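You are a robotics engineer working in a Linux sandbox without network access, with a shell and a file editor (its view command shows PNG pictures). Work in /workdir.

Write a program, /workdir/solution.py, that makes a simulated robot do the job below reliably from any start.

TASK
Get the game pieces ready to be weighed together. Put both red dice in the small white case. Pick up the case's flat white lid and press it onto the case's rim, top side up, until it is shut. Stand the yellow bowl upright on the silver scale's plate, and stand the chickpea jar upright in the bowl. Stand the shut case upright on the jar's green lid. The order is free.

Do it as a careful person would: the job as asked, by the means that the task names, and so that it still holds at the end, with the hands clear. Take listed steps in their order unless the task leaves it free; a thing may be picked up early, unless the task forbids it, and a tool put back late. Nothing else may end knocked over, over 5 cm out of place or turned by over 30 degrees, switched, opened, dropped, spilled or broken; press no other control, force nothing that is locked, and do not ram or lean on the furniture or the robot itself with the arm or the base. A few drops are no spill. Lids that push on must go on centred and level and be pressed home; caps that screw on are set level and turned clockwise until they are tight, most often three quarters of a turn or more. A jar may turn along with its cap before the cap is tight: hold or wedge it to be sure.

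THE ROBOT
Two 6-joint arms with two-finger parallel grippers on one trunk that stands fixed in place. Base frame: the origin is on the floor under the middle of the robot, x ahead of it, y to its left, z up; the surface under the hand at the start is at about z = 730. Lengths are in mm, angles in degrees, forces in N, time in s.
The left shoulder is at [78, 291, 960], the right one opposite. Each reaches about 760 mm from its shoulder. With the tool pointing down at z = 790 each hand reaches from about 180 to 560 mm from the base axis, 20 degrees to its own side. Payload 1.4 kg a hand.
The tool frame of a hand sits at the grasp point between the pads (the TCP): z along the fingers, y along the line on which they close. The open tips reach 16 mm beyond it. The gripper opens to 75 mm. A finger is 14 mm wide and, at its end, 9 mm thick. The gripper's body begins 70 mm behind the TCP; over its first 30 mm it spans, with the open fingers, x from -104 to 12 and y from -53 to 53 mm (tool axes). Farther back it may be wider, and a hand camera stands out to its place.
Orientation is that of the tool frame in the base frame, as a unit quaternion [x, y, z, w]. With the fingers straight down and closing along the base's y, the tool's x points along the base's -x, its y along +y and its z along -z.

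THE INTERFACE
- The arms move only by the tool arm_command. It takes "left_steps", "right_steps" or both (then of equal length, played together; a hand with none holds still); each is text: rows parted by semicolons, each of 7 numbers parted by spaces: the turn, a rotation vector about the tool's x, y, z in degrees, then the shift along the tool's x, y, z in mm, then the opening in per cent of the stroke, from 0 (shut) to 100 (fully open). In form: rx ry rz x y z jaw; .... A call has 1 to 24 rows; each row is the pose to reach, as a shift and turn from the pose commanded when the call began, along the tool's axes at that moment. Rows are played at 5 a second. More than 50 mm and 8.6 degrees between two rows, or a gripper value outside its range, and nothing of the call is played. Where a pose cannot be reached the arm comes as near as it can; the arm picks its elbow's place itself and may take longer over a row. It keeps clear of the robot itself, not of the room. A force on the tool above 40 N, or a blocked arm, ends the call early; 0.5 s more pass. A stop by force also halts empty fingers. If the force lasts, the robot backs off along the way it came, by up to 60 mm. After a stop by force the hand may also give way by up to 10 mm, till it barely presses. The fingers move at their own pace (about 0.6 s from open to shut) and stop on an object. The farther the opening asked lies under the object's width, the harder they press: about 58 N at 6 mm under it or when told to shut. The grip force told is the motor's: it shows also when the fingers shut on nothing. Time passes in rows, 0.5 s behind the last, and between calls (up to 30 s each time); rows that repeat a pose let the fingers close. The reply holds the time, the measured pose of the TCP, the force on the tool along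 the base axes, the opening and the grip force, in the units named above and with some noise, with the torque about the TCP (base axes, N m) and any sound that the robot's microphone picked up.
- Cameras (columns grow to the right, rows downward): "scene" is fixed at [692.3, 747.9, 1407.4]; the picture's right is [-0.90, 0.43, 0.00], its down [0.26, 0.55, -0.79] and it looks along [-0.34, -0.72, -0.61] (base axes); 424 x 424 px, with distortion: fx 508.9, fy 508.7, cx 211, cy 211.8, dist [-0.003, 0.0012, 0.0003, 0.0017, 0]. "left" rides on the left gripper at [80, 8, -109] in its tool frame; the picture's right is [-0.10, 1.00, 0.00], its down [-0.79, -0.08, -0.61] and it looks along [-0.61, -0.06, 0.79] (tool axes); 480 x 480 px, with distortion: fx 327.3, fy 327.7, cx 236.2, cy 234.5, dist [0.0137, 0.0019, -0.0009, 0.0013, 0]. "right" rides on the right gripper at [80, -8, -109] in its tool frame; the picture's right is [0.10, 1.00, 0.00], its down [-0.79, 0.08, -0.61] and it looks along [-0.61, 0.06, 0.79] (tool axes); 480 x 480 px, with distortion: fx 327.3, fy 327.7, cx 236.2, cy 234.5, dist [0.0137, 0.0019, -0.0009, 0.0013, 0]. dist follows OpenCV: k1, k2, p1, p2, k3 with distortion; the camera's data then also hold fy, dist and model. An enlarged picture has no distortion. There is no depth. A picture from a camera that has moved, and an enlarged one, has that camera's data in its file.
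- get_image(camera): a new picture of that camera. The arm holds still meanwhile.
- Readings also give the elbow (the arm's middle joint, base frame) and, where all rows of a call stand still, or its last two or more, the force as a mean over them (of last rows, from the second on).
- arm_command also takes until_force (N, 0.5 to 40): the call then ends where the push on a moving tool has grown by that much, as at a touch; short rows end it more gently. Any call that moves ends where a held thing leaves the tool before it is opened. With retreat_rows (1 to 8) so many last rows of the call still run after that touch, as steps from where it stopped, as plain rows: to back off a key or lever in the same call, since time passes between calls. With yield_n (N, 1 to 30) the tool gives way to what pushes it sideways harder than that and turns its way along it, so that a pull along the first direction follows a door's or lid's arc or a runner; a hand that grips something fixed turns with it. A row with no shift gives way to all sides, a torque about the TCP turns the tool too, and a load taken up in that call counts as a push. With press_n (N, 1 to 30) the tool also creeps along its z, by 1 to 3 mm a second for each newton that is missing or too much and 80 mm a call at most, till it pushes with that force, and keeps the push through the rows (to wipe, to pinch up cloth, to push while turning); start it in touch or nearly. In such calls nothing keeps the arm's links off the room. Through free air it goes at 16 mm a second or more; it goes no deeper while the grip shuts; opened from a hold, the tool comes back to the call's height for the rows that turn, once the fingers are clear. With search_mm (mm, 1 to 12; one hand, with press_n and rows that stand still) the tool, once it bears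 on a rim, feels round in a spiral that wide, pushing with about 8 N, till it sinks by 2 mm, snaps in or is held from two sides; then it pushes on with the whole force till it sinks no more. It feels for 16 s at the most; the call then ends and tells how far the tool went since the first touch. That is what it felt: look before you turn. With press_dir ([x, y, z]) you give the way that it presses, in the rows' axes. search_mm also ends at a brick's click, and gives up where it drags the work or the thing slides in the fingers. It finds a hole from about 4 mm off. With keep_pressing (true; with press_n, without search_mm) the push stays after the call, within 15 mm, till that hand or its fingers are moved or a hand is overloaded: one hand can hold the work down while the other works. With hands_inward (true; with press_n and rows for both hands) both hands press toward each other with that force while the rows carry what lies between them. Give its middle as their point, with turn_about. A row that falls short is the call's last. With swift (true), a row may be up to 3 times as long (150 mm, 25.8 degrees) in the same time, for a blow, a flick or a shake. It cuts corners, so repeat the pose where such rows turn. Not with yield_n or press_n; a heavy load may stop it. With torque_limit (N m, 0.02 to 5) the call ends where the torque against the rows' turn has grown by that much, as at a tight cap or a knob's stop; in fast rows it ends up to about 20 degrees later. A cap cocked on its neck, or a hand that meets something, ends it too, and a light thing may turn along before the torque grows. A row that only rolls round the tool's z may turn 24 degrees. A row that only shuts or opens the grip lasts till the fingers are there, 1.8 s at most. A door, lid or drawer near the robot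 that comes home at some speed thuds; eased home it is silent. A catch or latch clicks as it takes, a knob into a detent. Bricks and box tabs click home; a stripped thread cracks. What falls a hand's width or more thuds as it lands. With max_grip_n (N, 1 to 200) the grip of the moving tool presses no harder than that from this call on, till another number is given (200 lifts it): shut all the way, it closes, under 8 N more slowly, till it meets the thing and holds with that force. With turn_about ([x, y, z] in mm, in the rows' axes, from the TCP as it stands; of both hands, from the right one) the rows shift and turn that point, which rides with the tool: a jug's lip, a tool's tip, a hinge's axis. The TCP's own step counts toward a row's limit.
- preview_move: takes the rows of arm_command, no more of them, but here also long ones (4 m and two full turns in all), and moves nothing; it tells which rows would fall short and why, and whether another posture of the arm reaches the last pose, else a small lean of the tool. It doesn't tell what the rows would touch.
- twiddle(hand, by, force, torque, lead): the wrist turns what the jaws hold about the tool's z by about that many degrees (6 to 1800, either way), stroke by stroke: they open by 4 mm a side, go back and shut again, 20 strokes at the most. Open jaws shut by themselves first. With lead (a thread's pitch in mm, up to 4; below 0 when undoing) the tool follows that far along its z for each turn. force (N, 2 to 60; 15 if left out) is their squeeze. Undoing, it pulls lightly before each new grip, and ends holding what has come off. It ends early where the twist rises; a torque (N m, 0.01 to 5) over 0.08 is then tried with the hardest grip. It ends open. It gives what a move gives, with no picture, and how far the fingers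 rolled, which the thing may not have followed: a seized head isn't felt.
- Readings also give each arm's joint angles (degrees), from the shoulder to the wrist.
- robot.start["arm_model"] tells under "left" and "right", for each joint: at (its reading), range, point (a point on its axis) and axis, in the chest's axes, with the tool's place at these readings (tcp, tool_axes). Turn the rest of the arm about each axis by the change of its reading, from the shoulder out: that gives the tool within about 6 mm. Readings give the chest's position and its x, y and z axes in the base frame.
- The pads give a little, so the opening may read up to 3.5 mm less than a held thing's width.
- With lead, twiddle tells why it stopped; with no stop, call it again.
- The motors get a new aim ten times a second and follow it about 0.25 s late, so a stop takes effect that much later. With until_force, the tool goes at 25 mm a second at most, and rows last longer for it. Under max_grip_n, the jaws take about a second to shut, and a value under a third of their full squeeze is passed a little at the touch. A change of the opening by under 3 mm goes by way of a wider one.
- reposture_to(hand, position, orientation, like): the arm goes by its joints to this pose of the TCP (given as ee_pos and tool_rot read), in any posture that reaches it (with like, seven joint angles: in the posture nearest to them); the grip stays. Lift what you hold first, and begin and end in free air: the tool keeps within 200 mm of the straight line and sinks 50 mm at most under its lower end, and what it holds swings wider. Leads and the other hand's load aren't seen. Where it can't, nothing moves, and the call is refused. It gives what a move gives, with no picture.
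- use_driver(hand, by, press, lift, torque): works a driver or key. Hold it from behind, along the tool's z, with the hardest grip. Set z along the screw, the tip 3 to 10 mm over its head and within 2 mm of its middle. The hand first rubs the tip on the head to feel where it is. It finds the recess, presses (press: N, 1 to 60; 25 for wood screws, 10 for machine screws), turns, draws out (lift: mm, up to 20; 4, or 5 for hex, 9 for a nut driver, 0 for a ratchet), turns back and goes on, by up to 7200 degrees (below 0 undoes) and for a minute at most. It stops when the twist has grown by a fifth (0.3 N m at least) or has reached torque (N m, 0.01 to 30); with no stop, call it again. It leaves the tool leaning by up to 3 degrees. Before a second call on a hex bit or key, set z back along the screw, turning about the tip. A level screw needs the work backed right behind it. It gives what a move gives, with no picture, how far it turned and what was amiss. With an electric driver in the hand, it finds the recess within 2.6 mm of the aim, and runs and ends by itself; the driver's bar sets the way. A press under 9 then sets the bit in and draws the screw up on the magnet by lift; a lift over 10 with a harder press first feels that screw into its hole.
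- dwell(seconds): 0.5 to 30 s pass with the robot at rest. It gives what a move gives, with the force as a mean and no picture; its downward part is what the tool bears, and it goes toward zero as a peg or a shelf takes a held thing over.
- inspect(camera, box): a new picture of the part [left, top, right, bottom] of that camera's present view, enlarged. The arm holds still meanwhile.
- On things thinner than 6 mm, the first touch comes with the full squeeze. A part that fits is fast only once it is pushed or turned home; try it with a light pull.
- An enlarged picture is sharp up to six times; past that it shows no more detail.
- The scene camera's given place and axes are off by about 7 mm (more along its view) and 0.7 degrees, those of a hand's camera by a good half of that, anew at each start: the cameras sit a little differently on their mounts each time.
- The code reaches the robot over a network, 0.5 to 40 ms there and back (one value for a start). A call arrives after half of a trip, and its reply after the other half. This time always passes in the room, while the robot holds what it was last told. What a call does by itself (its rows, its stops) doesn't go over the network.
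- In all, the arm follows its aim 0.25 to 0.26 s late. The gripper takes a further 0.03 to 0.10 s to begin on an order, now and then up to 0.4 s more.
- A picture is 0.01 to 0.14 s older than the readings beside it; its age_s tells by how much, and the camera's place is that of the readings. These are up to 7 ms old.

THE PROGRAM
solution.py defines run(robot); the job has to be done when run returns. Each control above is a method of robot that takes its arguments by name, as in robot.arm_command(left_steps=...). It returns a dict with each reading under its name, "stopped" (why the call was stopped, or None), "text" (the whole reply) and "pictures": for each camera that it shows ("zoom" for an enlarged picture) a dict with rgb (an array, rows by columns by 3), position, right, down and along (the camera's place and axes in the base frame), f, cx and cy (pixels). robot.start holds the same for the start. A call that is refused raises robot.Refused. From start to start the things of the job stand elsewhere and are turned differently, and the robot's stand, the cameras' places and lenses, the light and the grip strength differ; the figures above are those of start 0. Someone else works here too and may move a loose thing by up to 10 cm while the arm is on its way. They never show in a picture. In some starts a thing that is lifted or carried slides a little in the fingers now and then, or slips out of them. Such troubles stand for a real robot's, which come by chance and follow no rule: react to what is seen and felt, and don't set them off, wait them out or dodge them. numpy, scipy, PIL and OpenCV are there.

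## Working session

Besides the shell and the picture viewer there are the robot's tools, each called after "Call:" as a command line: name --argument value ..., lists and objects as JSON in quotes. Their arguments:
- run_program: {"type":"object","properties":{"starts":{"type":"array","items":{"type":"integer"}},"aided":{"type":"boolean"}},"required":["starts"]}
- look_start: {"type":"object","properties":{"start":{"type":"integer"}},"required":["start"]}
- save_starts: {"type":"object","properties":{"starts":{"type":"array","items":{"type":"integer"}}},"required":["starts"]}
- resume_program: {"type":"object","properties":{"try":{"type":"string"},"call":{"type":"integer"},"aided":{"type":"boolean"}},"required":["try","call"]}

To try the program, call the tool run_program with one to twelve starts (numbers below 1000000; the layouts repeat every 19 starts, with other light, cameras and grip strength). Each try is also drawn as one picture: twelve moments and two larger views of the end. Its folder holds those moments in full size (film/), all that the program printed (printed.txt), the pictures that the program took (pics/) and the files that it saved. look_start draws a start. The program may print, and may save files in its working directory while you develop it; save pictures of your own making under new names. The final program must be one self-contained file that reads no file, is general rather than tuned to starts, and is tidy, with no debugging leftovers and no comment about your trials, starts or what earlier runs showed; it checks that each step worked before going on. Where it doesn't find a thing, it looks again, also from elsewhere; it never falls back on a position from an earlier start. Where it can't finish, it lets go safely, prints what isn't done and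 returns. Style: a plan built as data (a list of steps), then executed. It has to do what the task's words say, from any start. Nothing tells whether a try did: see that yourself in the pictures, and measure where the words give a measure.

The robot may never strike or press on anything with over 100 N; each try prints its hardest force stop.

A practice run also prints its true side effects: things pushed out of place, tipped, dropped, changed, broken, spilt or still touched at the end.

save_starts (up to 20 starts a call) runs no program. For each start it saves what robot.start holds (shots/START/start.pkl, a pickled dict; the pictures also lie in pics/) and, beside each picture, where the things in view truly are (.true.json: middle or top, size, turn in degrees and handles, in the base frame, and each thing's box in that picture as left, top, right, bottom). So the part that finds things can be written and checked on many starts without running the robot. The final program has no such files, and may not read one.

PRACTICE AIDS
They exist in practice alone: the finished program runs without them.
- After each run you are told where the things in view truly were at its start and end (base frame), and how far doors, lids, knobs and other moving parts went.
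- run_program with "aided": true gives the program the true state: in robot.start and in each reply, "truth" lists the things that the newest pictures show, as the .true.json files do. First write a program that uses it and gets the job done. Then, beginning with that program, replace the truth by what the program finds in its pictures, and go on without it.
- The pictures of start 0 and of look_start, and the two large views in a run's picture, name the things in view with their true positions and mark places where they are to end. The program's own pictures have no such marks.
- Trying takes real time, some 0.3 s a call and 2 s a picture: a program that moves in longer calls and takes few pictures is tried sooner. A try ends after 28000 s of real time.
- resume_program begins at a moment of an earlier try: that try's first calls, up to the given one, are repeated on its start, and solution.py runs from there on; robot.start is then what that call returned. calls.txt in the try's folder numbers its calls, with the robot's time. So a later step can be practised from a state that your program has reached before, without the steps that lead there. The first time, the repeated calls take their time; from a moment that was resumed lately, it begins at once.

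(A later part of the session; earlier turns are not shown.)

```bash
cd /workdir; cat src/80_job.py
```

```text
# ---------------------------------------------------------------- the job

THINGS = {"bowl": "bowl", "jar": "jar", "scale": "scale", "case": "case", "lid": "lid", "die 1": "die", "die 2": "die"}
MASSES = {"bowl": 0.2, "jar": 0.35}
STAND_OFF = 45
STRAINS = ((36, 0), (28, 15), (20, 50))          # the least bend of the elbow, and what so little costs
FREE_IN_GRIP, GRIP_DOUBT = [1, 0, 1, 0, 1, 0], [2, 1, 2.5, 2.5, 3, 4]          # in tool axes
# Where a hand goes to look about: reach, bearing, azimuth (both toward its own side) and pitch.
OUTLOOKS = [(270, -10, -15, 70), (270, 10, 20, 88), (270, -25, -70, 88), (270, 20, 55, 70), (400, 0, 0, 75),
            (400, -20, -50, 70)]
# A place for a thing: what it stands on (None for the table), the poses on that which will do, and
# how high above them the thing is brought in.
Seat = namedtuple("Seat", "support frames rise")


class Job:
    """Finds, fetches and sets down the things."""

    def __init__(self, robot):
        self.belief = Belief(robot.start, THINGS)
        self.eyes = Eyes(robot, self.belief)
        self.arms = {side: Arm(robot, self.belief, side) for side in SIDES}
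        self.working, self.grasp, self.ground, self.failed = None, None, [], []
        self.heights, self.packed, self.unfound = dict.fromkeys(THINGS, TABLE), set(), set()
        for side in SIDES:
            self.belief.sight(self.eyes.views[side], side)

    # ---- finding things

    def park(self, arm):
        sign = SIDES[arm.side]
        arm.travel(tool_pose([260, 440 * sign, CLEAR_HEIGHT], 30 * sign, 80))

    def use(self, arm):
        """Makes way for one arm."""
        for other in self.arms.values():
            if other is not arm and self.working in (None, other):
                other.rise()
                self.park(other)
        self.working = arm

    def outlooks(self):
        """Yields new pictures from all cameras, then from one place after another."""
        first = [self.working.side] if self.working else []
        for camera in dict.fromkeys([*first, "scene", *SIDES]):
            yield self.eyes.picture(camera)
        carrier = next((arm for arm in self.arms.values() if arm.load), None)
        for arm in self.arms.values():
            arm.rise()
            if arm is carrier:
                arm.travel(arm.framed(np.r_[380, 30 * SIDES[arm.side], arm.polar(arm.pose())[2], 0,
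                                            arm.polar(arm.pose())[4:]]))
            else:
                self.park(arm)
        yield self.eyes.picture("scene")
        for arm in self.arms.values():
            sign = SIDES[arm.side]
            for reach, bearing, azimuth, pitch in OUTLOOKS if arm is not carrier else ():
                self.working = self.working if carrier else arm
                place = arm.framed(np.r_[reach, bearing * sign, CLEAR_HEIGHT, 0, 0, 0, 0])[:3, 3]
                arm.travel(tool_pose(place, azimuth * sign, pitch))
                yield self.eyes.picture(arm.side)
            if arm is not carrier:
                self.park(arm)

    def survey(self):
        """Finds all the things, and ties the hands' cameras to them."""
        self.find(THINGS, itertools.chain([self.eyes.views["scene"]], self.outlooks()))
        for side in SIDES:
            self.eyes.look(side)

    def review(self):
        """Checks the things against a new picture of the scene, and finds again any that has moved or is lost."""
        belief, picture = self.belief, self.eyes.picture("scene")
        for name, verdict in self.eyes.study(picture).items():
            if verdict == 0 and not belief.things[name].holder and not self.eyes.look("scene", name).get(name):
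                saved = belief.snapshot()
                belief.forget(name)
                if not self.discover(name, picture):
                    belief.restore(saved)
        debug.stale()
        self.find([name for name in THINGS if name not in self.unfound])

    def discover(self, name, picture):
        if not any(self.eyes.search(name, picture, height) for height in {TABLE, self.heights[name]}):
            return False
        thing, place = self.belief.things[name], self.belief.pose(name)[:3, 3]
        if thing.last_place is not None and norm(place - thing.last_place) < 10:
            thing.plausible = max(0.85 * thing.plausible, 0.3)          # it was there, but hard to see
        self.heights[name] = place[2]
        self.ground.append(place[:2])
        self.unfound.discard(name)
        debug("found", name, picture.camera, self.belief.pose(name)[:3, 3])
        return True

    def find(self, names, outlooks=None):
        """Searches for those of the things whose place is not known."""
        missing = [name for name in names if name and name not in self.belief.known() and name not in self.packed]
        outlooks = outlooks or self.outlooks()
        while missing:
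            picture = next(outlooks, None)
            if picture is None:
                self.unfound.update(missing)
                raise Missing("can't find the " + " and the ".join(missing))
            self.eyes.study(picture)
            missing = [name for name in missing if not self.discover(name, picture)]

    def lose(self, name):
        self.belief.forget(name)
        raise Trouble(f"the {name} is not where it was")

    # ---- choosing an arm and a grip

    def goals(self, seat):
        support = self.belief.pose(seat.support) if seat.support else np.eye(4)
        return [support @ frame for frame in seat.frames]

    def placings(self, arm, local, seat):
        """The hand's poses that bring a thing, held at `local`, to a seat; the easiest first."""
        grip, result = inverse(local), []
        for k, goal in enumerate(self.goals(seat)):
            hand = goal @ grip
            if abs(hand[2, 1] - grip[2, 1]) < 0.12:
                result.append((arm.awkwardness(hand) + tilt(seat.frames[k]) / 2, k, hand))
        return sorted(result, key=lambda placing: placing[:2])

    def misgivings(self, name, arm, grasp):
        """A cost on grips like those that have failed on this thing."""
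        return 30 * sum(norm(twist_between(grasp.frame, frame)[3:]) < 25
                        for thing, side, frame in self.failed if (thing, side) == (name, arm.side))

    def choose(self, name, frame, seat):
        """The easiest arm and grip that take a thing from a pose to a seat, or None."""
        grasps = GRASPS[self.belief.things[name].kind]
        picks = [(grasp.cost + arm.awkwardness(frame @ grasp.frame) + self.misgivings(name, arm, grasp), arm, grasp)
                 for arm in self.arms.values() for grasp in grasps]
        picks = sorted((pick for pick in picks if pick[0] < 130), key=lambda pick: pick[0])
        rooms = {opening: [Room(self.belief, opening, None, skip) for skip in ([name], [name, seat.support])]
                 for opening in {grasp.opening for grasp in grasps}}
        best = (np.inf, None)
        for (bend, strain), (cost, arm, grasp) in itertools.product(STRAINS, picks):
            cost += strain
            if cost < best[0]:
                hand, (here, there) = frame @ grasp.frame, rooms[grasp.opening]
                start = backed(hand, grasp.way, grasp.depth + STAND_OFF)
                if not all(arm.reaches(stop, bend) for stop in (hand, start, shifted(hand, 30 * UP))):
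                    continue
                gap = min(here.gap(hand, 10), here.gap(start, 10))
                cost += 6 * max(0, 6 - gap) if gap > -2 else np.inf
                for more, _, end in self.placings(arm, inverse(grasp.frame), seat)[:10] if cost < best[0] else ():
                    if cost + more < best[0] and arm.can_place(end, seat.rise, there, bend):
                        best = (cost + more, (arm, grasp))
        return best[1]

    def rests(self, name):
        """Yields free seats on the table, among the places where things have been seen to stand."""
        shape, outline = self.belief.things[name].shape, ConvexHull(self.ground, qhull_options="QJ").equations
        others = Room(self.belief, 0, None, [name])
        places = [np.array([x, y, TABLE]) for x in range(280, 640, 20) for y in range(-460, 480, 20)]
        taken = []
        for place in sorted(places, key=lambda p: norm(p[:2] - [460, 0])):
            if (outline[:, :2] @ place[:2] + outline[:, 2]).max() < 10 - shape.radius / 2 \
                    and all(norm(place - other) > 60 for other in taken) \
                    and others.clearance(place + circle(shape.radius, 10, steps=16), 0) > 20 \
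                    and others.clearance(place + circle(shape.radius / 2, 10, steps=8), 0) > 20:
                taken.append(place)
                if not shape.period:
                    yield Seat(None, [upright(place, yaw) for yaw in range(0, 360, 10)], 35)
                for yaw in range(0, shape.period, 45):
                    yield Seat(None, [upright(place, yaw + more) for more in range(0, 360, shape.period)], 35)

    # ---- fetching and setting down

    def fetch(self, name, seat):
        """Gets a thing into a hand that can bring it to a seat, by way of the table if need be."""
        if self.belief.things[name].holder:
            return
        self.put_away()
        choice = self.choose(name, self.belief.pose(name), seat)
        if choice is None:
            for rest in itertools.islice(self.rests(name), 24):
                first = self.choose(name, self.goals(rest)[0], seat) and self.choose(name, self.belief.pose(name), rest)
                if first:
                    self.pick(name, *first)
                    self.set_down(rest)
                    raise Trouble(f"the {name} needed another grip")
            raise Blocked(f"no grip takes the {name} to the {seat.support}")
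        self.pick(name, *choice)

    def pick(self, name, arm, grasp):
        belief = self.belief
        debug("pick", name, arm.side, arm.polar(belief.pose(name) @ grasp.frame))
        self.use(arm)
        self.grasp = grasp

        def goal(distance):
            return backed(belief.pose(name) @ grasp.frame, grasp.way, distance)

        def aim():
            if not self.eyes.look(arm.side, name)[name]:
                self.failed.pop()
                self.lose(name)

        self.failed.append((name, arm.side, grasp.frame))
        arm.grip(grasp.opening)
        arm.travel(goal(grasp.depth + STAND_OFF))
        aim()
        arm.settle(goal(grasp.depth + 14), 3, 12)
        aim()
        arm.settle(goal(grasp.depth + 12), 2)
        arm.settle(goal(0), 1.5, 6)
        debug("  at grasp", arm.miss(goal(0)), arm.force)
        debug.truth(name)
        if name == "lid":
            arm.bear(BEARING)
        if norm(arm.miss(goal(0))[:3]) > 9:
            raise Trouble(f"the fingers did not get round the {name}")
        if arm.force[2] > BEARING and grasp.depth < 20:
            belief.touch(arm.side, TABLE)
        if arm.force[2] > 3:
            arm.lift_off()
        arm.grip(0)
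        debug("  width", arm.width())
        if not arm.holds(grasp.width):
            self.lose(name)
        planned = inverse(grasp.frame)
        slid = twist_between(planned, inverse(arm.pose()) @ belief.pose(name)) * FREE_IN_GRIP
        belief.put(name, arm.pose() @ nudged(planned, slid), GRIP_DOUBT, arm.side)
        arm.load, belief.payloads[arm.side] = name, MASSES.get(name, 0.0)
        lifted = shifted(arm.pose(), 35 * UP)
        arm.settle(lifted, 5)
        self.eyes.look(arm.side, name)
        debug.truth(name)
        if not arm.holds(grasp.width):
            raise Trouble(f"the {name} slipped out")
        self.failed.pop()

    def vantage(self, arm, name, around):
        """A pose near another, with the same lean, from which the hand's camera sees a thing well."""
        belief, room, saved = self.belief, arm.room(), self.belief.snapshot()
        ahead = turn(UP * (heading(around[:3, 1]) - 90))
        shifts = [ahead @ [-back, side, up] for back in (0, 50, 100, 150) for side in (0, 55, -55, 110, -110)
                  for up in (0, 45)]
        best = (-1, around)
        for shift in sorted(shifts, key=norm):
            frame = shifted(around, shift)
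            if best[0] < 0.6 - norm(shift) / 800 and arm.reaches(frame) and room.gap(frame) > 15:
                belief.suppose(arm.side, frame)
                merit = min(belief.share(self.eyes.views[arm.side], name), 0.6) - norm(shift) / 800
                best = max(best, (merit, frame), key=lambda b: b[0])
        belief.restore(saved)
        return best[1]

    def bring(self, seat):
        """Carries the held thing over a seat; gives a function for the hand's pose some mm above it."""
        belief, arm = self.belief, self.working
        name = arm.load

        def local():
            return inverse(arm.pose()) @ belief.pose(name)

        room = Room(belief, arm.width(), None, [seat.support])
        way = next((k for bend, angle in ((30, 0), (18, 0), (8, 0), (8, 4))
                    for _, k, hand in self.placings(arm, local(), seat)
                    if arm.can_place(arm.leant(hand, angle), seat.rise, room, bend)), None)
        if way is None:
            self.failed.append((name, arm.side, self.grasp.frame))
            self.put_away()
            raise Trouble(f"the {name} can't get there as it is held")

        def goal(height):
            return shifted(self.goals(seat)[way] @ inverse(local()), UP * height)

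        if seat.support:
            arm.travel(self.vantage(arm, seat.support, goal(seat.rise)))
            if not (self.eyes.look(arm.side, seat.support, name)[seat.support]
                    or self.eyes.look("scene", seat.support).get(seat.support)):
                self.lose(seat.support)
        arm.travel(goal(seat.rise))
        return goal

    def home_in(self, goal, seat, height, tolerance):
        """Settles the held thing some mm over its seat, by a fresh look at both."""
        arm = self.working
        names = [name for name in (seat.support, arm.load) if name]
        arm.settle(goal(height + 3), 2.5)
        verdicts = {**self.eyes.look("scene", *names), **{
            name: verdict for name, verdict in self.eyes.look(arm.side, *names).items() if verdict is not None}}
        if not arm.holds(self.grasp.width):
            raise Trouble(f"the {arm.load} slipped out")
        if verdicts.get(seat.support) == 0 and not self.eyes.look("scene", seat.support).get(seat.support):
            arm.settle(goal(seat.rise), 5)
            self.lose(seat.support)
        arm.settle(goal(height), tolerance)
        debug.truth(*names)

    def let_go(self, opening):
        """Opens the hand, and gives the name and pose of what it held."""
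        arm = self.working
        name, frame = arm.load, self.belief.pose(arm.load)
        arm.load, self.belief.payloads[arm.side] = None, 0.0
        self.belief.forget(name)
        arm.grip(opening)
        return name, frame

    def withdraw(self):
        arm, grasp = self.working, self.grasp
        start = arm.pose()
        arm.settle(backed(start, grasp.way, grasp.depth + 8), 6, 7)
        arm.settle(backed(start, grasp.way, grasp.depth + STAND_OFF), 15, 20)

    def set_down(self, seat):
        """Stands the held thing on a seat and draws the hand back."""
        arm, goal = self.working, self.bring(seat)
        self.home_in(goal, seat, 16, 1.5)
        arm.lower(goal(0))
        arm.bear(3)
        debug.truth(arm.load)
        if abs(arm.miss(goal(0))[2]) > 12:
            arm.settle(goal(seat.rise), 5)
            raise Trouble(f"the {arm.load} did not come down where it should")
        arm.relax()
        name, frame = self.let_go(self.grasp.opening)
        self.heights[name] = self.goals(seat)[0][2, 3]
        self.belief.put(name, upright([*frame[:2, 3], self.heights[name]], heading(frame[:3, 0])), 4 * STANDING)
        self.withdraw()
        debug.truth(name)

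    def put_away(self):
        """Stands whatever is held on any free part of the table."""
        arm = self.working
        if arm is None or not arm.load:
            return None
        local, room = inverse(arm.pose()) @ self.belief.pose(arm.load), Room(self.belief, arm.width())
        for rest in self.rests(arm.load):
            if any(arm.can_place(hand, rest.rise, room, 30) for _, _, hand in self.placings(arm, local, rest)):
                return self.set_down(rest)
        raise Trouble(f"there is no room for the {arm.load}")

    def recover(self):
        """Frees an empty hand from wherever it was stopped."""
        arm = self.working
        if arm is None or arm.load and arm.holds(self.grasp.width):
            return
        arm.relax()
        if arm.load:
            self.let_go(arm.width())
        if arm.pose()[2, 3] < CLEAR_HEIGHT - 20:
            arm.grip(self.grasp.opening)
            self.withdraw()

    def confirm(self, name, support):
        """Sights a thing on its support, free to lean; it counts as lost if no camera shows it there."""
        belief, arm = self.belief, self.working
        belief.loosen(name, [2, 2, 1.5, 3, 3, 2])
        seen = self.eyes.look(arm.side, support, name)[name]
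        seen = self.eyes.look("scene", support, name).get(name) or seen
        if not seen:
            arm.travel(self.vantage(arm, name, shifted(arm.pose(), 30 * UP)))
            seen = self.eyes.look(arm.side, support, name)[name]
        if not seen:
            self.lose(name)
```

```bash
cd /workdir; cat src/90_plan.py; cat dev/build.py dev/ed.py dev/dbg.py dev/rec.py; ls dev
```

```text
# ---------------------------------------------------------------- the steps

# Where a thing is to stand on its support, how high it is brought in, and how far off it may end.
Stand = namedtuple("Stand", "place rise leeway")
STANDS = {"bowl": Stand(PLATE_MIDDLE, 40, 44), "jar": Stand(UP * BOWL_FLOOR, 75, 12), "case": Stand(UP * JAR_HEIGHT, 32, 12)}


def turned_seats(place, step):
    return [upright(place, yaw) for yaw in range(0, 360, step)]


def put_die_in(job, name, support):
    """Lets a die go just over the case's mouth, the fingers staying out of it; then it may lie nowhere else."""
    leans = [np.zeros(3)] + [axis * lean for axis in np.eye(3)[:2] for lean in (-30, -15, 15, 30)]
    seat = Seat(support, [frame @ pose(turn(lean)) @ pose(None, -8 * UP) for lean in leans
                          for frame in turned_seats(UP * (CASE_HEIGHT + 10), 90)], 40)
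    job.fetch(name, seat)
    arm, goal = job.working, job.bring(seat)
    job.home_in(goal, seat, 12, 1.5)
    arm.lower(goal(1))
    debug.truth(name, support)
    if norm(arm.miss(goal(0))[:2]) > 4 or not arm.holds(job.grasp.width):
        arm.settle(goal(25), 4)
        raise Trouble(f"the {name} is not over the case's mouth")
    job.packed.add(name)
    job.let_go(arm.width() + 6)
    arm.settle(shifted(arm.pose(), 50 * UP), 8, 10)
    if not job.eyes.look(arm.side, support)[support]:
        job.belief.forget(support)
    if any(job.discover(name, picture) for picture in (job.eyes.views[arm.side], job.eyes.picture("scene"))):
        job.packed.remove(name)
        raise Trouble(f"the {name} lies outside the case")
    debug.truth("die", "case")


def press_lid_on(job, name, support):
    """Sets the lid over the rim and presses until it snaps home."""
    seat = Seat(support, turned_seats(UP * LID_SEAT, 180), 50)
    job.fetch(name, seat)
    arm, goal = job.working, job.bring(seat)
    arm.settle(goal(32), 2.5)
    job.eyes.look(arm.side, support, name)
    job.home_in(goal, seat, 18, 0.8)
    arm.heard.clear()
    arm.lower(goal(2))
    arm.bear(14, "snap")
    debug.truth(name, support)
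    if "snap" not in arm.heard:
        arm.relax()
        arm.settle(goal(30), 4, 6)
        raise Trouble("the lid did not snap home")
    arm.bear(10)
    arm.relax()
    job.packed.add(name)
    job.belief.things[support].kind = "shut case"
    job.belief.loosen(support, 2 * STANDING)
    job.let_go(job.grasp.opening)
    job.withdraw()
    debug.truth(name, support)
    if not job.eyes.look(arm.side, support)[support]:
        job.belief.forget(support)


def stand_on(job, name, support, shift=0):
    """Stands a thing upright on its support, and sees that it stays there."""
    stand = STANDS[name]
    seat = Seat(support, turned_seats(stand.place + shift, 10), stand.rise)
    job.fetch(name, seat)
    job.set_down(seat)
    job.confirm(name, support)
    debug("  stands", (inverse(job.belief.pose(support)) @ job.belief.pose(name))[:3, 3] - stand.place - shift, round(tilt(job.belief.pose(name)), 1))
    if not stands(job, name, support):
        raise Trouble(f"the {name} stands badly on the {support}")


def stand_on_plate(job, name, support):
    """Uses the plate's middle, or a place a little nearer where the stack would be at arm's length."""
    scale = job.belief.pose(support)
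    back = min(((arm.chain.points[0] - apply(scale, PLATE_MIDDLE)) * [1, 1, 0] for arm in job.arms.values()), key=norm)
    stand_on(job, name, support, scale[:3, :3].T @ back / norm(back) * np.clip((norm(back) - 660) / 2, 0, 36))


def stands(job, name, support):
    belief, stand = job.belief, STANDS[name]
    if not {name, support} <= set(belief.known()) or belief.things[name].holder:
        return False
    frame = inverse(belief.pose(support)) @ belief.pose(name)
    miss = frame[:3, 3] - stand.place
    return norm(miss[:2]) < stand.leeway and abs(miss[2]) < 9 and tilt(frame) < 6


def packed(job, name, _):
    return name in job.packed


Step = namedtuple("Step", "words action check thing support after")
PLAN = [
    Step("put the first die in the case", put_die_in, packed, "die 1", "case", ()),
    Step("put the second die in the case", put_die_in, packed, "die 2", "case", ()),
    Step("press the lid onto the case", press_lid_on, packed, "lid", "case", ("die 1", "die 2")),
    Step("stand the bowl on the scale", stand_on_plate, stands, "bowl", "scale", ()),
    Step("stand the jar in the bowl", stand_on, stands, "jar", "bowl", ("bowl",)),
    Step("stand the case on the jar", stand_on, stands, "case", "jar", ("lid", "bowl", "jar")),
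]
ATTEMPTS = 6


def attempt(robot, job, action, *arguments):
    """Runs an action and gives its trouble, if any; it leaves the hands fit to go on."""
    try:
        action(*arguments)
        return None
    except (Trouble, robot.Refused) as trouble:
        print("  trouble:", trouble)
        try:
            job.recover()
        except (Trouble, robot.Refused) as further:
            print("  trouble:", further)
        return trouble


def run(robot):
    job, queue, chances = Job(robot), list(PLAN), dict.fromkeys(PLAN, ATTEMPTS)
    attempt(robot, job, job.survey)
    while True:
        attempt(robot, job, job.review)
        done = {step.thing for step in PLAN if step.check(job, step.thing, step.support)}
        due = [step for step in queue if step.thing not in done and done.issuperset(step.after) and chances[step] > 0]
        if not due:
            break
        step = min(due, key=lambda step: bool(job.unfound & {step.thing, step.support}))
        print(step.words)
        trouble = attempt(robot, job, job.find, [step.thing, step.support]) \
            or attempt(robot, job, step.action, job, step.thing, step.support)
        chances[step] -= ATTEMPTS if isinstance(trouble, Missing) else 1
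        if isinstance(trouble, Blocked):
            queue.sort(key=lambda other: other is step)
    attempt(robot, job, job.put_away)
    for arm in job.arms.values():
        attempt(robot, job, job.park, arm)
    undone = [step.words for step in PLAN if step.thing not in done]
    print("not done: " + "; ".join(undone) if undone else "the job is done")
import glob,sys,re
# usage: build.py [extra.py]  -> dev build with logging; build.py final -> plain
src='\n\n'.join(open(f).read().strip('\n')+'\n' for f in sorted(glob.glob('/workdir/src/*.py')))
if sys.argv[1:]==['final']:
    src=re.sub(r'(?m)^ *debug[(.].*\n','',src)
else:
    src+='\n\n'+open('/workdir/dev/rec.py').read()+open('/workdir/dev/dbg.py').read()+'\nnp.set_printoptions(precision=1,suppress=True,linewidth=170)\n'
    for f in sys.argv[1:]: src+='\n'+open(f).read()
    src+='\n_run=run\ndef run(robot):\n    R=Rec(robot);init=Belief.__init__;debug.robot=R\n    def hook(self,*a): init(self,*a);R.belief=self\n    Belief.__init__=hook\n    _run(R)\n'
open('/workdir/solution.py','w').write(src)
def sub(f,a,b,n=1):
    f='/workdir/'+f;s=open(f).read();assert s.count(a)>=1,(f,a);assert n==0 or s.count(a)==1,('many',f,a);open(f,'w').write(s.replace(a,b))
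def cut(f,a,b,new):
    f='/workdir/'+f;s=open(f).read();i=s.index(a);j=s.index(b,i+1) if b else len(s);open(f,'w').write(s[:i]+new+s[j:])
class Debug:
    robot=None;notes=[];last=(None,0,-1);quiet=False;lines=None
    def __call__(s,*a):
        if s.quiet:return
        if s.lines is None:s.lines=open('debug.txt','w')
        print(*a,file=s.lines,flush=True)
    def note(s,name,v):
        if v is not None:
            f,sh,st=s.last;s.notes.append(f"{name}{'+' if v else '-'}{f.quality if f else 0:.2f}/{sh:.1f}/{st:.0f}")
    def flush(s,p):
        s(f"   #{s.robot.count-1 if s.robot else 0} {p.camera[0]}",' '.join(s.notes));s.notes=[]
    def heard(s,r):
        if r.get('heard'):s('  HEARD',r['heard'])
    def stale(s):
        R=s.robot
        if R is None or 'truth' not in R.start:return
        B=R.belief;key={'die':'dice','lid':'small case lid','case':'small case','jar':'chickpea jar','bowl':'bowl','scale':'kitchen scale'}
        tr=R._r.get_image(camera='scene')['truth']
        for n in B.known():
            c=[t for t in tr if t['name']==key[n.split()[0]]]
            if c:
                t=min(c,key=lambda t:norm(B.pose(n)[:2,3]-t['centre'][:2]));e=B.pose(n)[:2,3]-t['centre'][:2]
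                if (norm(e)>25 and (len(c)==2 or 'die' not in n)) or t['tilt']>8 and 'die' not in n:s('   STALE',n,t['centre'],t['tilt'],e)
    def truth(s,*names):
        R=s.robot
        if R is None or 'truth' not in R.start:return
        B=R.belief;key={'die':'dice','lid':'small case lid','case':'small case','jar':'chickpea jar','bowl':'bowl','scale':'kitchen scale'}
        tr=R._r.get_image(camera='scene')['truth'];out=[]
        for n in names:
            for t in tr:
                if t['name']==key[n.split()[0]]:
                    e=''
                    if n in B.known():
                        f=B.pose(n);h={'jar':54,'case':35.3,'lid':5}.get(n,B.things[n].shape.height/2);e=apply(f,UP*h)-t['centre']
                        if norm(e)>40 and 'die' in n:continue
                        e=f"err {e.round(1)}"
                    out.append(f"{n} {[int(v) for v in t['centre']]} yaw {t['yaw']:.0f} tilt {t['tilt']} {e}")
        s('   TRUTH',' | '.join(out))
debug=Debug()
_print=print
def print(*a,**k):
    _print(*a,**k)
    if not k:debug(*a)
import time, pickle, cv2, numpy as np
class Rec:
    """Development wrapper that logs every call."""
    def __init__(s,robot):
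        s._r=robot; s.start=robot.start; s.Refused=robot.Refused; s.f=open('log.pkl','wb'); s.note=None; s.count=0; s.t0=time.time()
        s._dump('start',{},robot.start)
    def _dump(s,name,k,r):
        r=dict(r); r['pictures']={c:{**p,'rgb':cv2.imencode('.png',p['rgb'])[1]} for c,p in r.get('pictures',{}).items()}
        B=getattr(s,'belief',None)
        if B is not None and r['pictures']:
            r['belief']=dict(state=B.state,spread=B.spread.astype('f8'),joints=B.joints,readings=B.readings,openings=B.openings,payloads=B.payloads,things={n:(t.kind,t.frame,t.holder) for n,t in B.things.items()})
        pickle.dump((name,k,r,s.note),s.f); s.f.flush()
    def __getattr__(s,name):
        if name=='belief':return None
        def call(**k):
            if time.time()-s.t0>2400:raise SystemError('dev time limit')
            r=getattr(s._r,name)(**k); s.count+=bool(r['pictures']); s._dump(name,k,r); return r
        return call
def load(path):
    out=[]
    with open(path+'/log.pkl','rb') as f:
        while True:
            try: out.append(pickle.load(f))
            except (EOFError,pickle.UnpicklingError): return out
def pic(p):
    return {**p,'rgb':cv2.imdecode(p['rgb'],1)}
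build.py
bundle.py
bundle2.py
cal.py
cal2.py
calls.py
chain.py
data.pkl
data2.pkl
dbg.py
dg.sh
e1.py
e2.py
e3.py
e4.py
e5.py
ed.py
err.py
fitcam.py
fr.npy
kin.py
lib.py
mk_set.py
over.py
rec.py
show.py
t_11.py
t_beam.py
t_body.py
t_cand.py
t_creep.py
t_depth.py
t_edge.py
t_edge2.py
t_fr.py
t_hand.py
t_hand2.py
t_hit.py
t_lay.py
t_lid.py
t_lid2.py
t_lid3.py
t_mount.py
t_near.py
t_o.py
t_o2.py
t_o3.py
t_plan.py
t_q.py
t_state.py
t_stiff.py
t_touch.py
vis0.py
x_aided.py
x_body.py
x_hand.py
x_lid.py
x_settle.py
```

```bash
cd /workdir/dev; for f in lib.py t_mount.py t_o.py t_o2.py t_lid.py t_lid2.py dg.sh over.py calls.py; do echo "## $f"; cat $f; done; ls /tmp/set_* 2>/dev/null | head; ls ../runs | tail -30
```

```text
## lib.py
import glob,sys,os
sys.path.insert(0,'/workdir/dev')
for f in sorted(glob.glob('/workdir/src/*.py')): exec(compile(open(f).read(),f,'exec'))
exec(open('/workdir/dev/dbg.py').read().split('_print=')[0]);debug.quiet=True
from rec import load,pic
import pickle
np.set_printoptions(precision=2,suppress=True,linewidth=170)
NAMES={'small case':'case','small case lid':'lid','bowl':'bowl','chickpea jar lid':'jar','dice':'die','kitchen scale pan':'scale'}
ALL={'bowl':'bowl','jar':'jar','scale':'scale','die 1':'die','die 2':'die','case':'case','lid':'lid'}
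def truth_poses(truth):
    out={}
    for t in truth:
        if t['name'] in NAMES:
            n=NAMES[t['name']];p=np.array(t.get('centre',t.get('top')),float);R=turn([0,0,t['yaw']]);p[2]=730
            if n=='scale':p=p-R@[0,17.5,0]
            if n=='die':n='die 2' if 'die 1' in out else 'die 1'
            out[n]=pose(R,p)
    return out
def decoded(r): return {**r,'pictures':{c:pic(p) for c,p in r['pictures'].items()}}
def overlay(B,P,names=None):
    im=P.rgb[:,:,::-1].copy()
    for n in names or [n for n,t in B.things.items() if t.frame is not None]:
        sh=open_fingers(B.openings[n]) if n in SIDES else B.things[n].shape
        fr=inverse(B.camera(P.camera)[0])@B.pose(n)
        for t in traces_of(P,sh,fr,B.screens(P.camera,n),60)[0]:
            for u in t.pixels: cv2.circle(im,(int(u[0]*16),int(u[1]*16)),10,(255,0,255),-1,cv2.LINE_AA,4)
    return im
def montage(ims,cols=4,size=400,path='/workdir/pics/m.png'):
    ims=[cv2.resize(i,(size,size),interpolation=cv2.INTER_AREA) for i in ims]
    while len(ims)%cols: ims.append(ims[0]*0)
    cv2.imwrite(path,np.vstack([np.hstack(ims[i:i+cols]) for i in range(0,len(ims),cols)]))

def pictures_of(run):
    L=load('/workdir/runs/'+run);st=decoded(L[0][2]);return st,[(n,k,r) for n,k,r,_ in L[1:] if r['pictures']]
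def restore(st,entry):
    n,k,r=entry;b=r['belief'];B=Belief(st,{n:t[0] for n,t in b['things'].items()})
    for key in ('state','spread'):setattr(B,key,b[key].copy())
    for key in ('joints','readings','openings','payloads'):setattr(B,key,dict(b[key]))
    for n,(kind,frame,holder) in b['things'].items():B.things[n].frame=frame;B.things[n].holder=holder
    return B,Picture(k['camera'],pic(list(r['pictures'].values())[0]))
def closeup(B,P,name,size=480,fit=None):
    sh=open_fingers(B.openings[name]) if name in SIDES else B.things[name].shape
    fr=inverse(B.camera(P.camera)[0])@B.pose(name) if fit is None else fit
    c=apply(fr,UP*sh.height/2);u=P.project(c);r=1.25*np.hypot(sh.radius,sh.height/2)*P.focus[0]/c[2];k=size/2/r
    im=cv2.warpAffine(P.rgb[:,:,::-1],np.array([[k,0,size/2-k*u[0]],[0,k,size/2-k*u[1]]]),(size,size),flags=cv2.INTER_CUBIC)
    for t in traces_of(P,sh,fr,B.screens(P.camera,name),50)[0]:
        for v in (t.pixels-u)*k+size/2: cv2.circle(im,(int(v[0]*16),int(v[1]*16)),16,(255,0,255),-1,cv2.LINE_AA,4)
    return im
## t_mount.py
from lib import *
S={}
for s in range(19):S[s]=pickle.load(open(f'/workdir/shots/{s}/start.pkl','rb'))
for d in glob.glob('/workdir/runs/018_*'):
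    with open(d+'/log.pkl','rb') as f:S[int(d.split('start')[1])]=decoded(pickle.load(f)[2])
M=[]
for s in sorted(S):
  st=S[s];row=[]
  for side in SIDES:
    B=Belief(st,{});p=Picture(side,st['pictures'][side]);saved=B.snapshot();q0=B.sight(p,side);m0=B.part((side,'mount')).copy();res=[]
    along=B.mounts[side][:3,2]
    for d in (-12,-6,0,6,12):
        B.restore(saved);B.state[B.slots[side,'mount']][:3]=along*d
        q=B.sight(p,side);res.append((q or 0,d,B.part((side,'mount')).copy()))
    q,d,m=max(res,key=lambda r:r[0]);c=B.mounts[side][:3,:3].T@m[:3];M.append(c)
    row.append(f"{side[0]} {q0 or 0:.2f} best {q:.2f} cam {c.round(1)} diff {norm((m-m0)[:3]):.1f}")
  print(s,' | '.join(row))
print(np.mean(M,0),np.std(M,0))
## t_o.py
from lib import *
# t_o.py run '[(idx,name)]': before | after Eyes.recognise
import types
st,P=pictures_of(sys.argv[1]);ims=[]
for j,name in eval(sys.argv[2]):
    B,p=restore(st,P[j]);E=Eyes(types.SimpleNamespace(start=st),B)
    a=closeup(B,p,name);before=B.pose(name);debug.notes=[];v=E.study(p,None if P[j][0]=='get_image' else [name]);b=closeup(B,p,name)
    print(j,name,v,twist_between(before,B.pose(name)));cv2.putText(a,f'{j} {name}',(5,25),0,.8,(0,0,255),2);ims+=[a,b]
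montage(ims,4,380)
## t_o2.py
from lib import *
# t_o2.py run '[idx]': case and lid after Eyes.study, large
import types
st,P=pictures_of(sys.argv[1]);ims=[]
for j in eval(sys.argv[2]):
    B,p=restore(st,P[j]);E=Eyes(types.SimpleNamespace(start=st),B);v=E.study(p,['case','lid'])
    print(j,v);a=closeup(B,p,'case',700);cv2.putText(a,f'{j}',(5,25),0,.8,(0,0,255),2);ims+=[a]
montage(ims,2,700)
## t_lid.py
from lib import *
# relative error lid-case (case axes) of the belief logged with each picture, and joint moves between
for run in sys.argv[1:]:
    L=load('/workdir/runs/'+run);st=decoded(L[0][2]);n=-1;print(run);last=None
    for name,k,r,_ in L[1:]:
        if r['pictures']:
            n+=1;b=r['belief']
            if not b['things']['lid'][2] or b['things']['case'][1] is None:continue
            side=b['things']['lid'][2];B,p=restore(st,(name,k,r));T={t['name']:t for t in r['truth']}
            if 'small case' in T and 'small case lid' in T:
                c,l=T['small case'],T['small case lid'];true=np.array(l['centre'])-c['centre']
                if norm(true[:2])>40:continue
                R=turn(-UP*c['yaw']);bel=apply(B.pose('lid'),UP*5)-apply(B.pose('case'),UP*35.3)
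                j=B.joints[side]
                print(n,name[0],k['camera'][0],'true',R@true,'err',R@(bel-true),'lid',apply(B.pose('lid'),UP*5)-l['centre'],'' if last is None or not (j-last).any() else j-last);last=j
## t_lid2.py
from lib import *
import re
for d in sorted(sum((glob.glob('/workdir/runs/'+g) for g in sys.argv[1:]),[])):
    L=open(d+'/debug.txt').read().split('\n')
    for i,l in enumerate(L):
        m=re.match(r'   TRUTH case \[(.*?)\] yaw (\S+) tilt \S+ err \[(.*?)\] \| lid \[(.*?)\] yaw (\S+) tilt (\S+) err \[(.*?)\]',l)
        if m and 'lower' in L[i+1]:
            v=lambda s:np.array(s.replace(',',' ').split(),float)
            R=turn(-UP*float(m[2]));miss=v(re.search(r'\[(.*?)\]',L[i+1])[1]);F=v(re.findall(r'\[(.*?)\]',L[i+1])[1])
            e=R@(v(m[7])-v(m[3]));c=-R@miss[:3]
            print(d[-11:].strip('/'),L[i-1].split()[0],'err',e,'ctl',c,'sum',(c-e)[:2],'dyaw',wrapped(float(m[5])-float(m[2]),180),'F',F,'SNAP' if 'snap' in L[i+2] else '-')
## dg.sh
#!/bin/bash
# dg.sh run [from-regex] [lines]
grep -v "^found\|search .*-0\.[0-9]*/[01]\.[0-9]/-1$" /workdir/runs/$1/debug.txt | awk -v p="${2:-put the}" '$0~p{f=1} f' | cut -c1-175 | head -${3:-70}
## over.py
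from lib import *
# over.py run 'list of (index,name)' : closeups after sighting
st,P=pictures_of(sys.argv[1])
if len(sys.argv)<3:print(' '.join(f"{j}{n[0]}{k['camera'][0]}" for j,(n,k,r) in enumerate(P)));sys.exit()
ims=[]
for j,name in eval(sys.argv[2]):
    B,p=restore(st,P[j]);debug.last=None,0,-1;B.loosen(name,HELD_DRIFT*2 if B.things[name].holder else STANDING);ok=B.sight(p,name)
    print(j,name,ok,debug.last[0] and (round(debug.last[0].quality,2),debug.last[0].count),debug.last[1:]);im=closeup(B,p,name);cv2.putText(im,f'{j} {name}',(5,25),0,.8,(0,0,255),2);ims.append(im)
montage(ims,3,480)
## calls.py
from lib import *
# calls.py run first last : the calls of a run, briefly
L=load('/workdir/runs/'+sys.argv[1]);n=0
a,b=(int(sys.argv[2]),int(sys.argv[3])) if len(sys.argv)>2 else (0,10**6)
for i,(name,k,r,_) in enumerate(L):
    if i and r['pictures']:n+=1
    bad='out of reach' in r.get('text','') or r.get('stopped')
    if len(sys.argv)<=2:
        if bad and i:print(i,[ (s,len(v.split(';'))) for s,v in k.items() if 'steps' in s],r['stopped'],r['text'][:420].replace('\n',' '))
    elif a<=i<=b:
        if name!='arm_command':print(i,name,k.get('camera'),'#',n-1);continue
        side='left' if 'left_steps' in k else 'right';rows=k[side+'_steps'].split(';')
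        print(i,side[0],len(rows),'|',rows[-1],'|',np.array(r[side+'_ee_pos']),np.array(r[side+'_ft_force']),r[side+'_gripper_width'],np.array(r[side+'_joint angles'])[MOVING].round(),'BAD' if bad else '')
/tmp/set_015_start0.pkl
/tmp/set_015_start10.pkl
/tmp/set_015_start11.pkl
/tmp/set_015_start12.pkl
/tmp/set_015_start13.pkl
/tmp/set_015_start18.pkl
/tmp/set_015_start3.pkl
/tmp/set_015_start4.pkl
/tmp/set_015_start5.pkl
/tmp/set_015_start6.pkl
014_start2
014_start3
014_start6
014_start8
015_start0
015_start10
015_start11
015_start12
015_start13
015_start18
015_start3
015_start4
015_start5
015_start6
015_start7
015_start9
016_start0
017_start11
018_start20
018_start21
018_start22
018_start24
018_start27
018_start30
018_start31
018_start32
018_start33
018_start34
018_start35
018_start36
```

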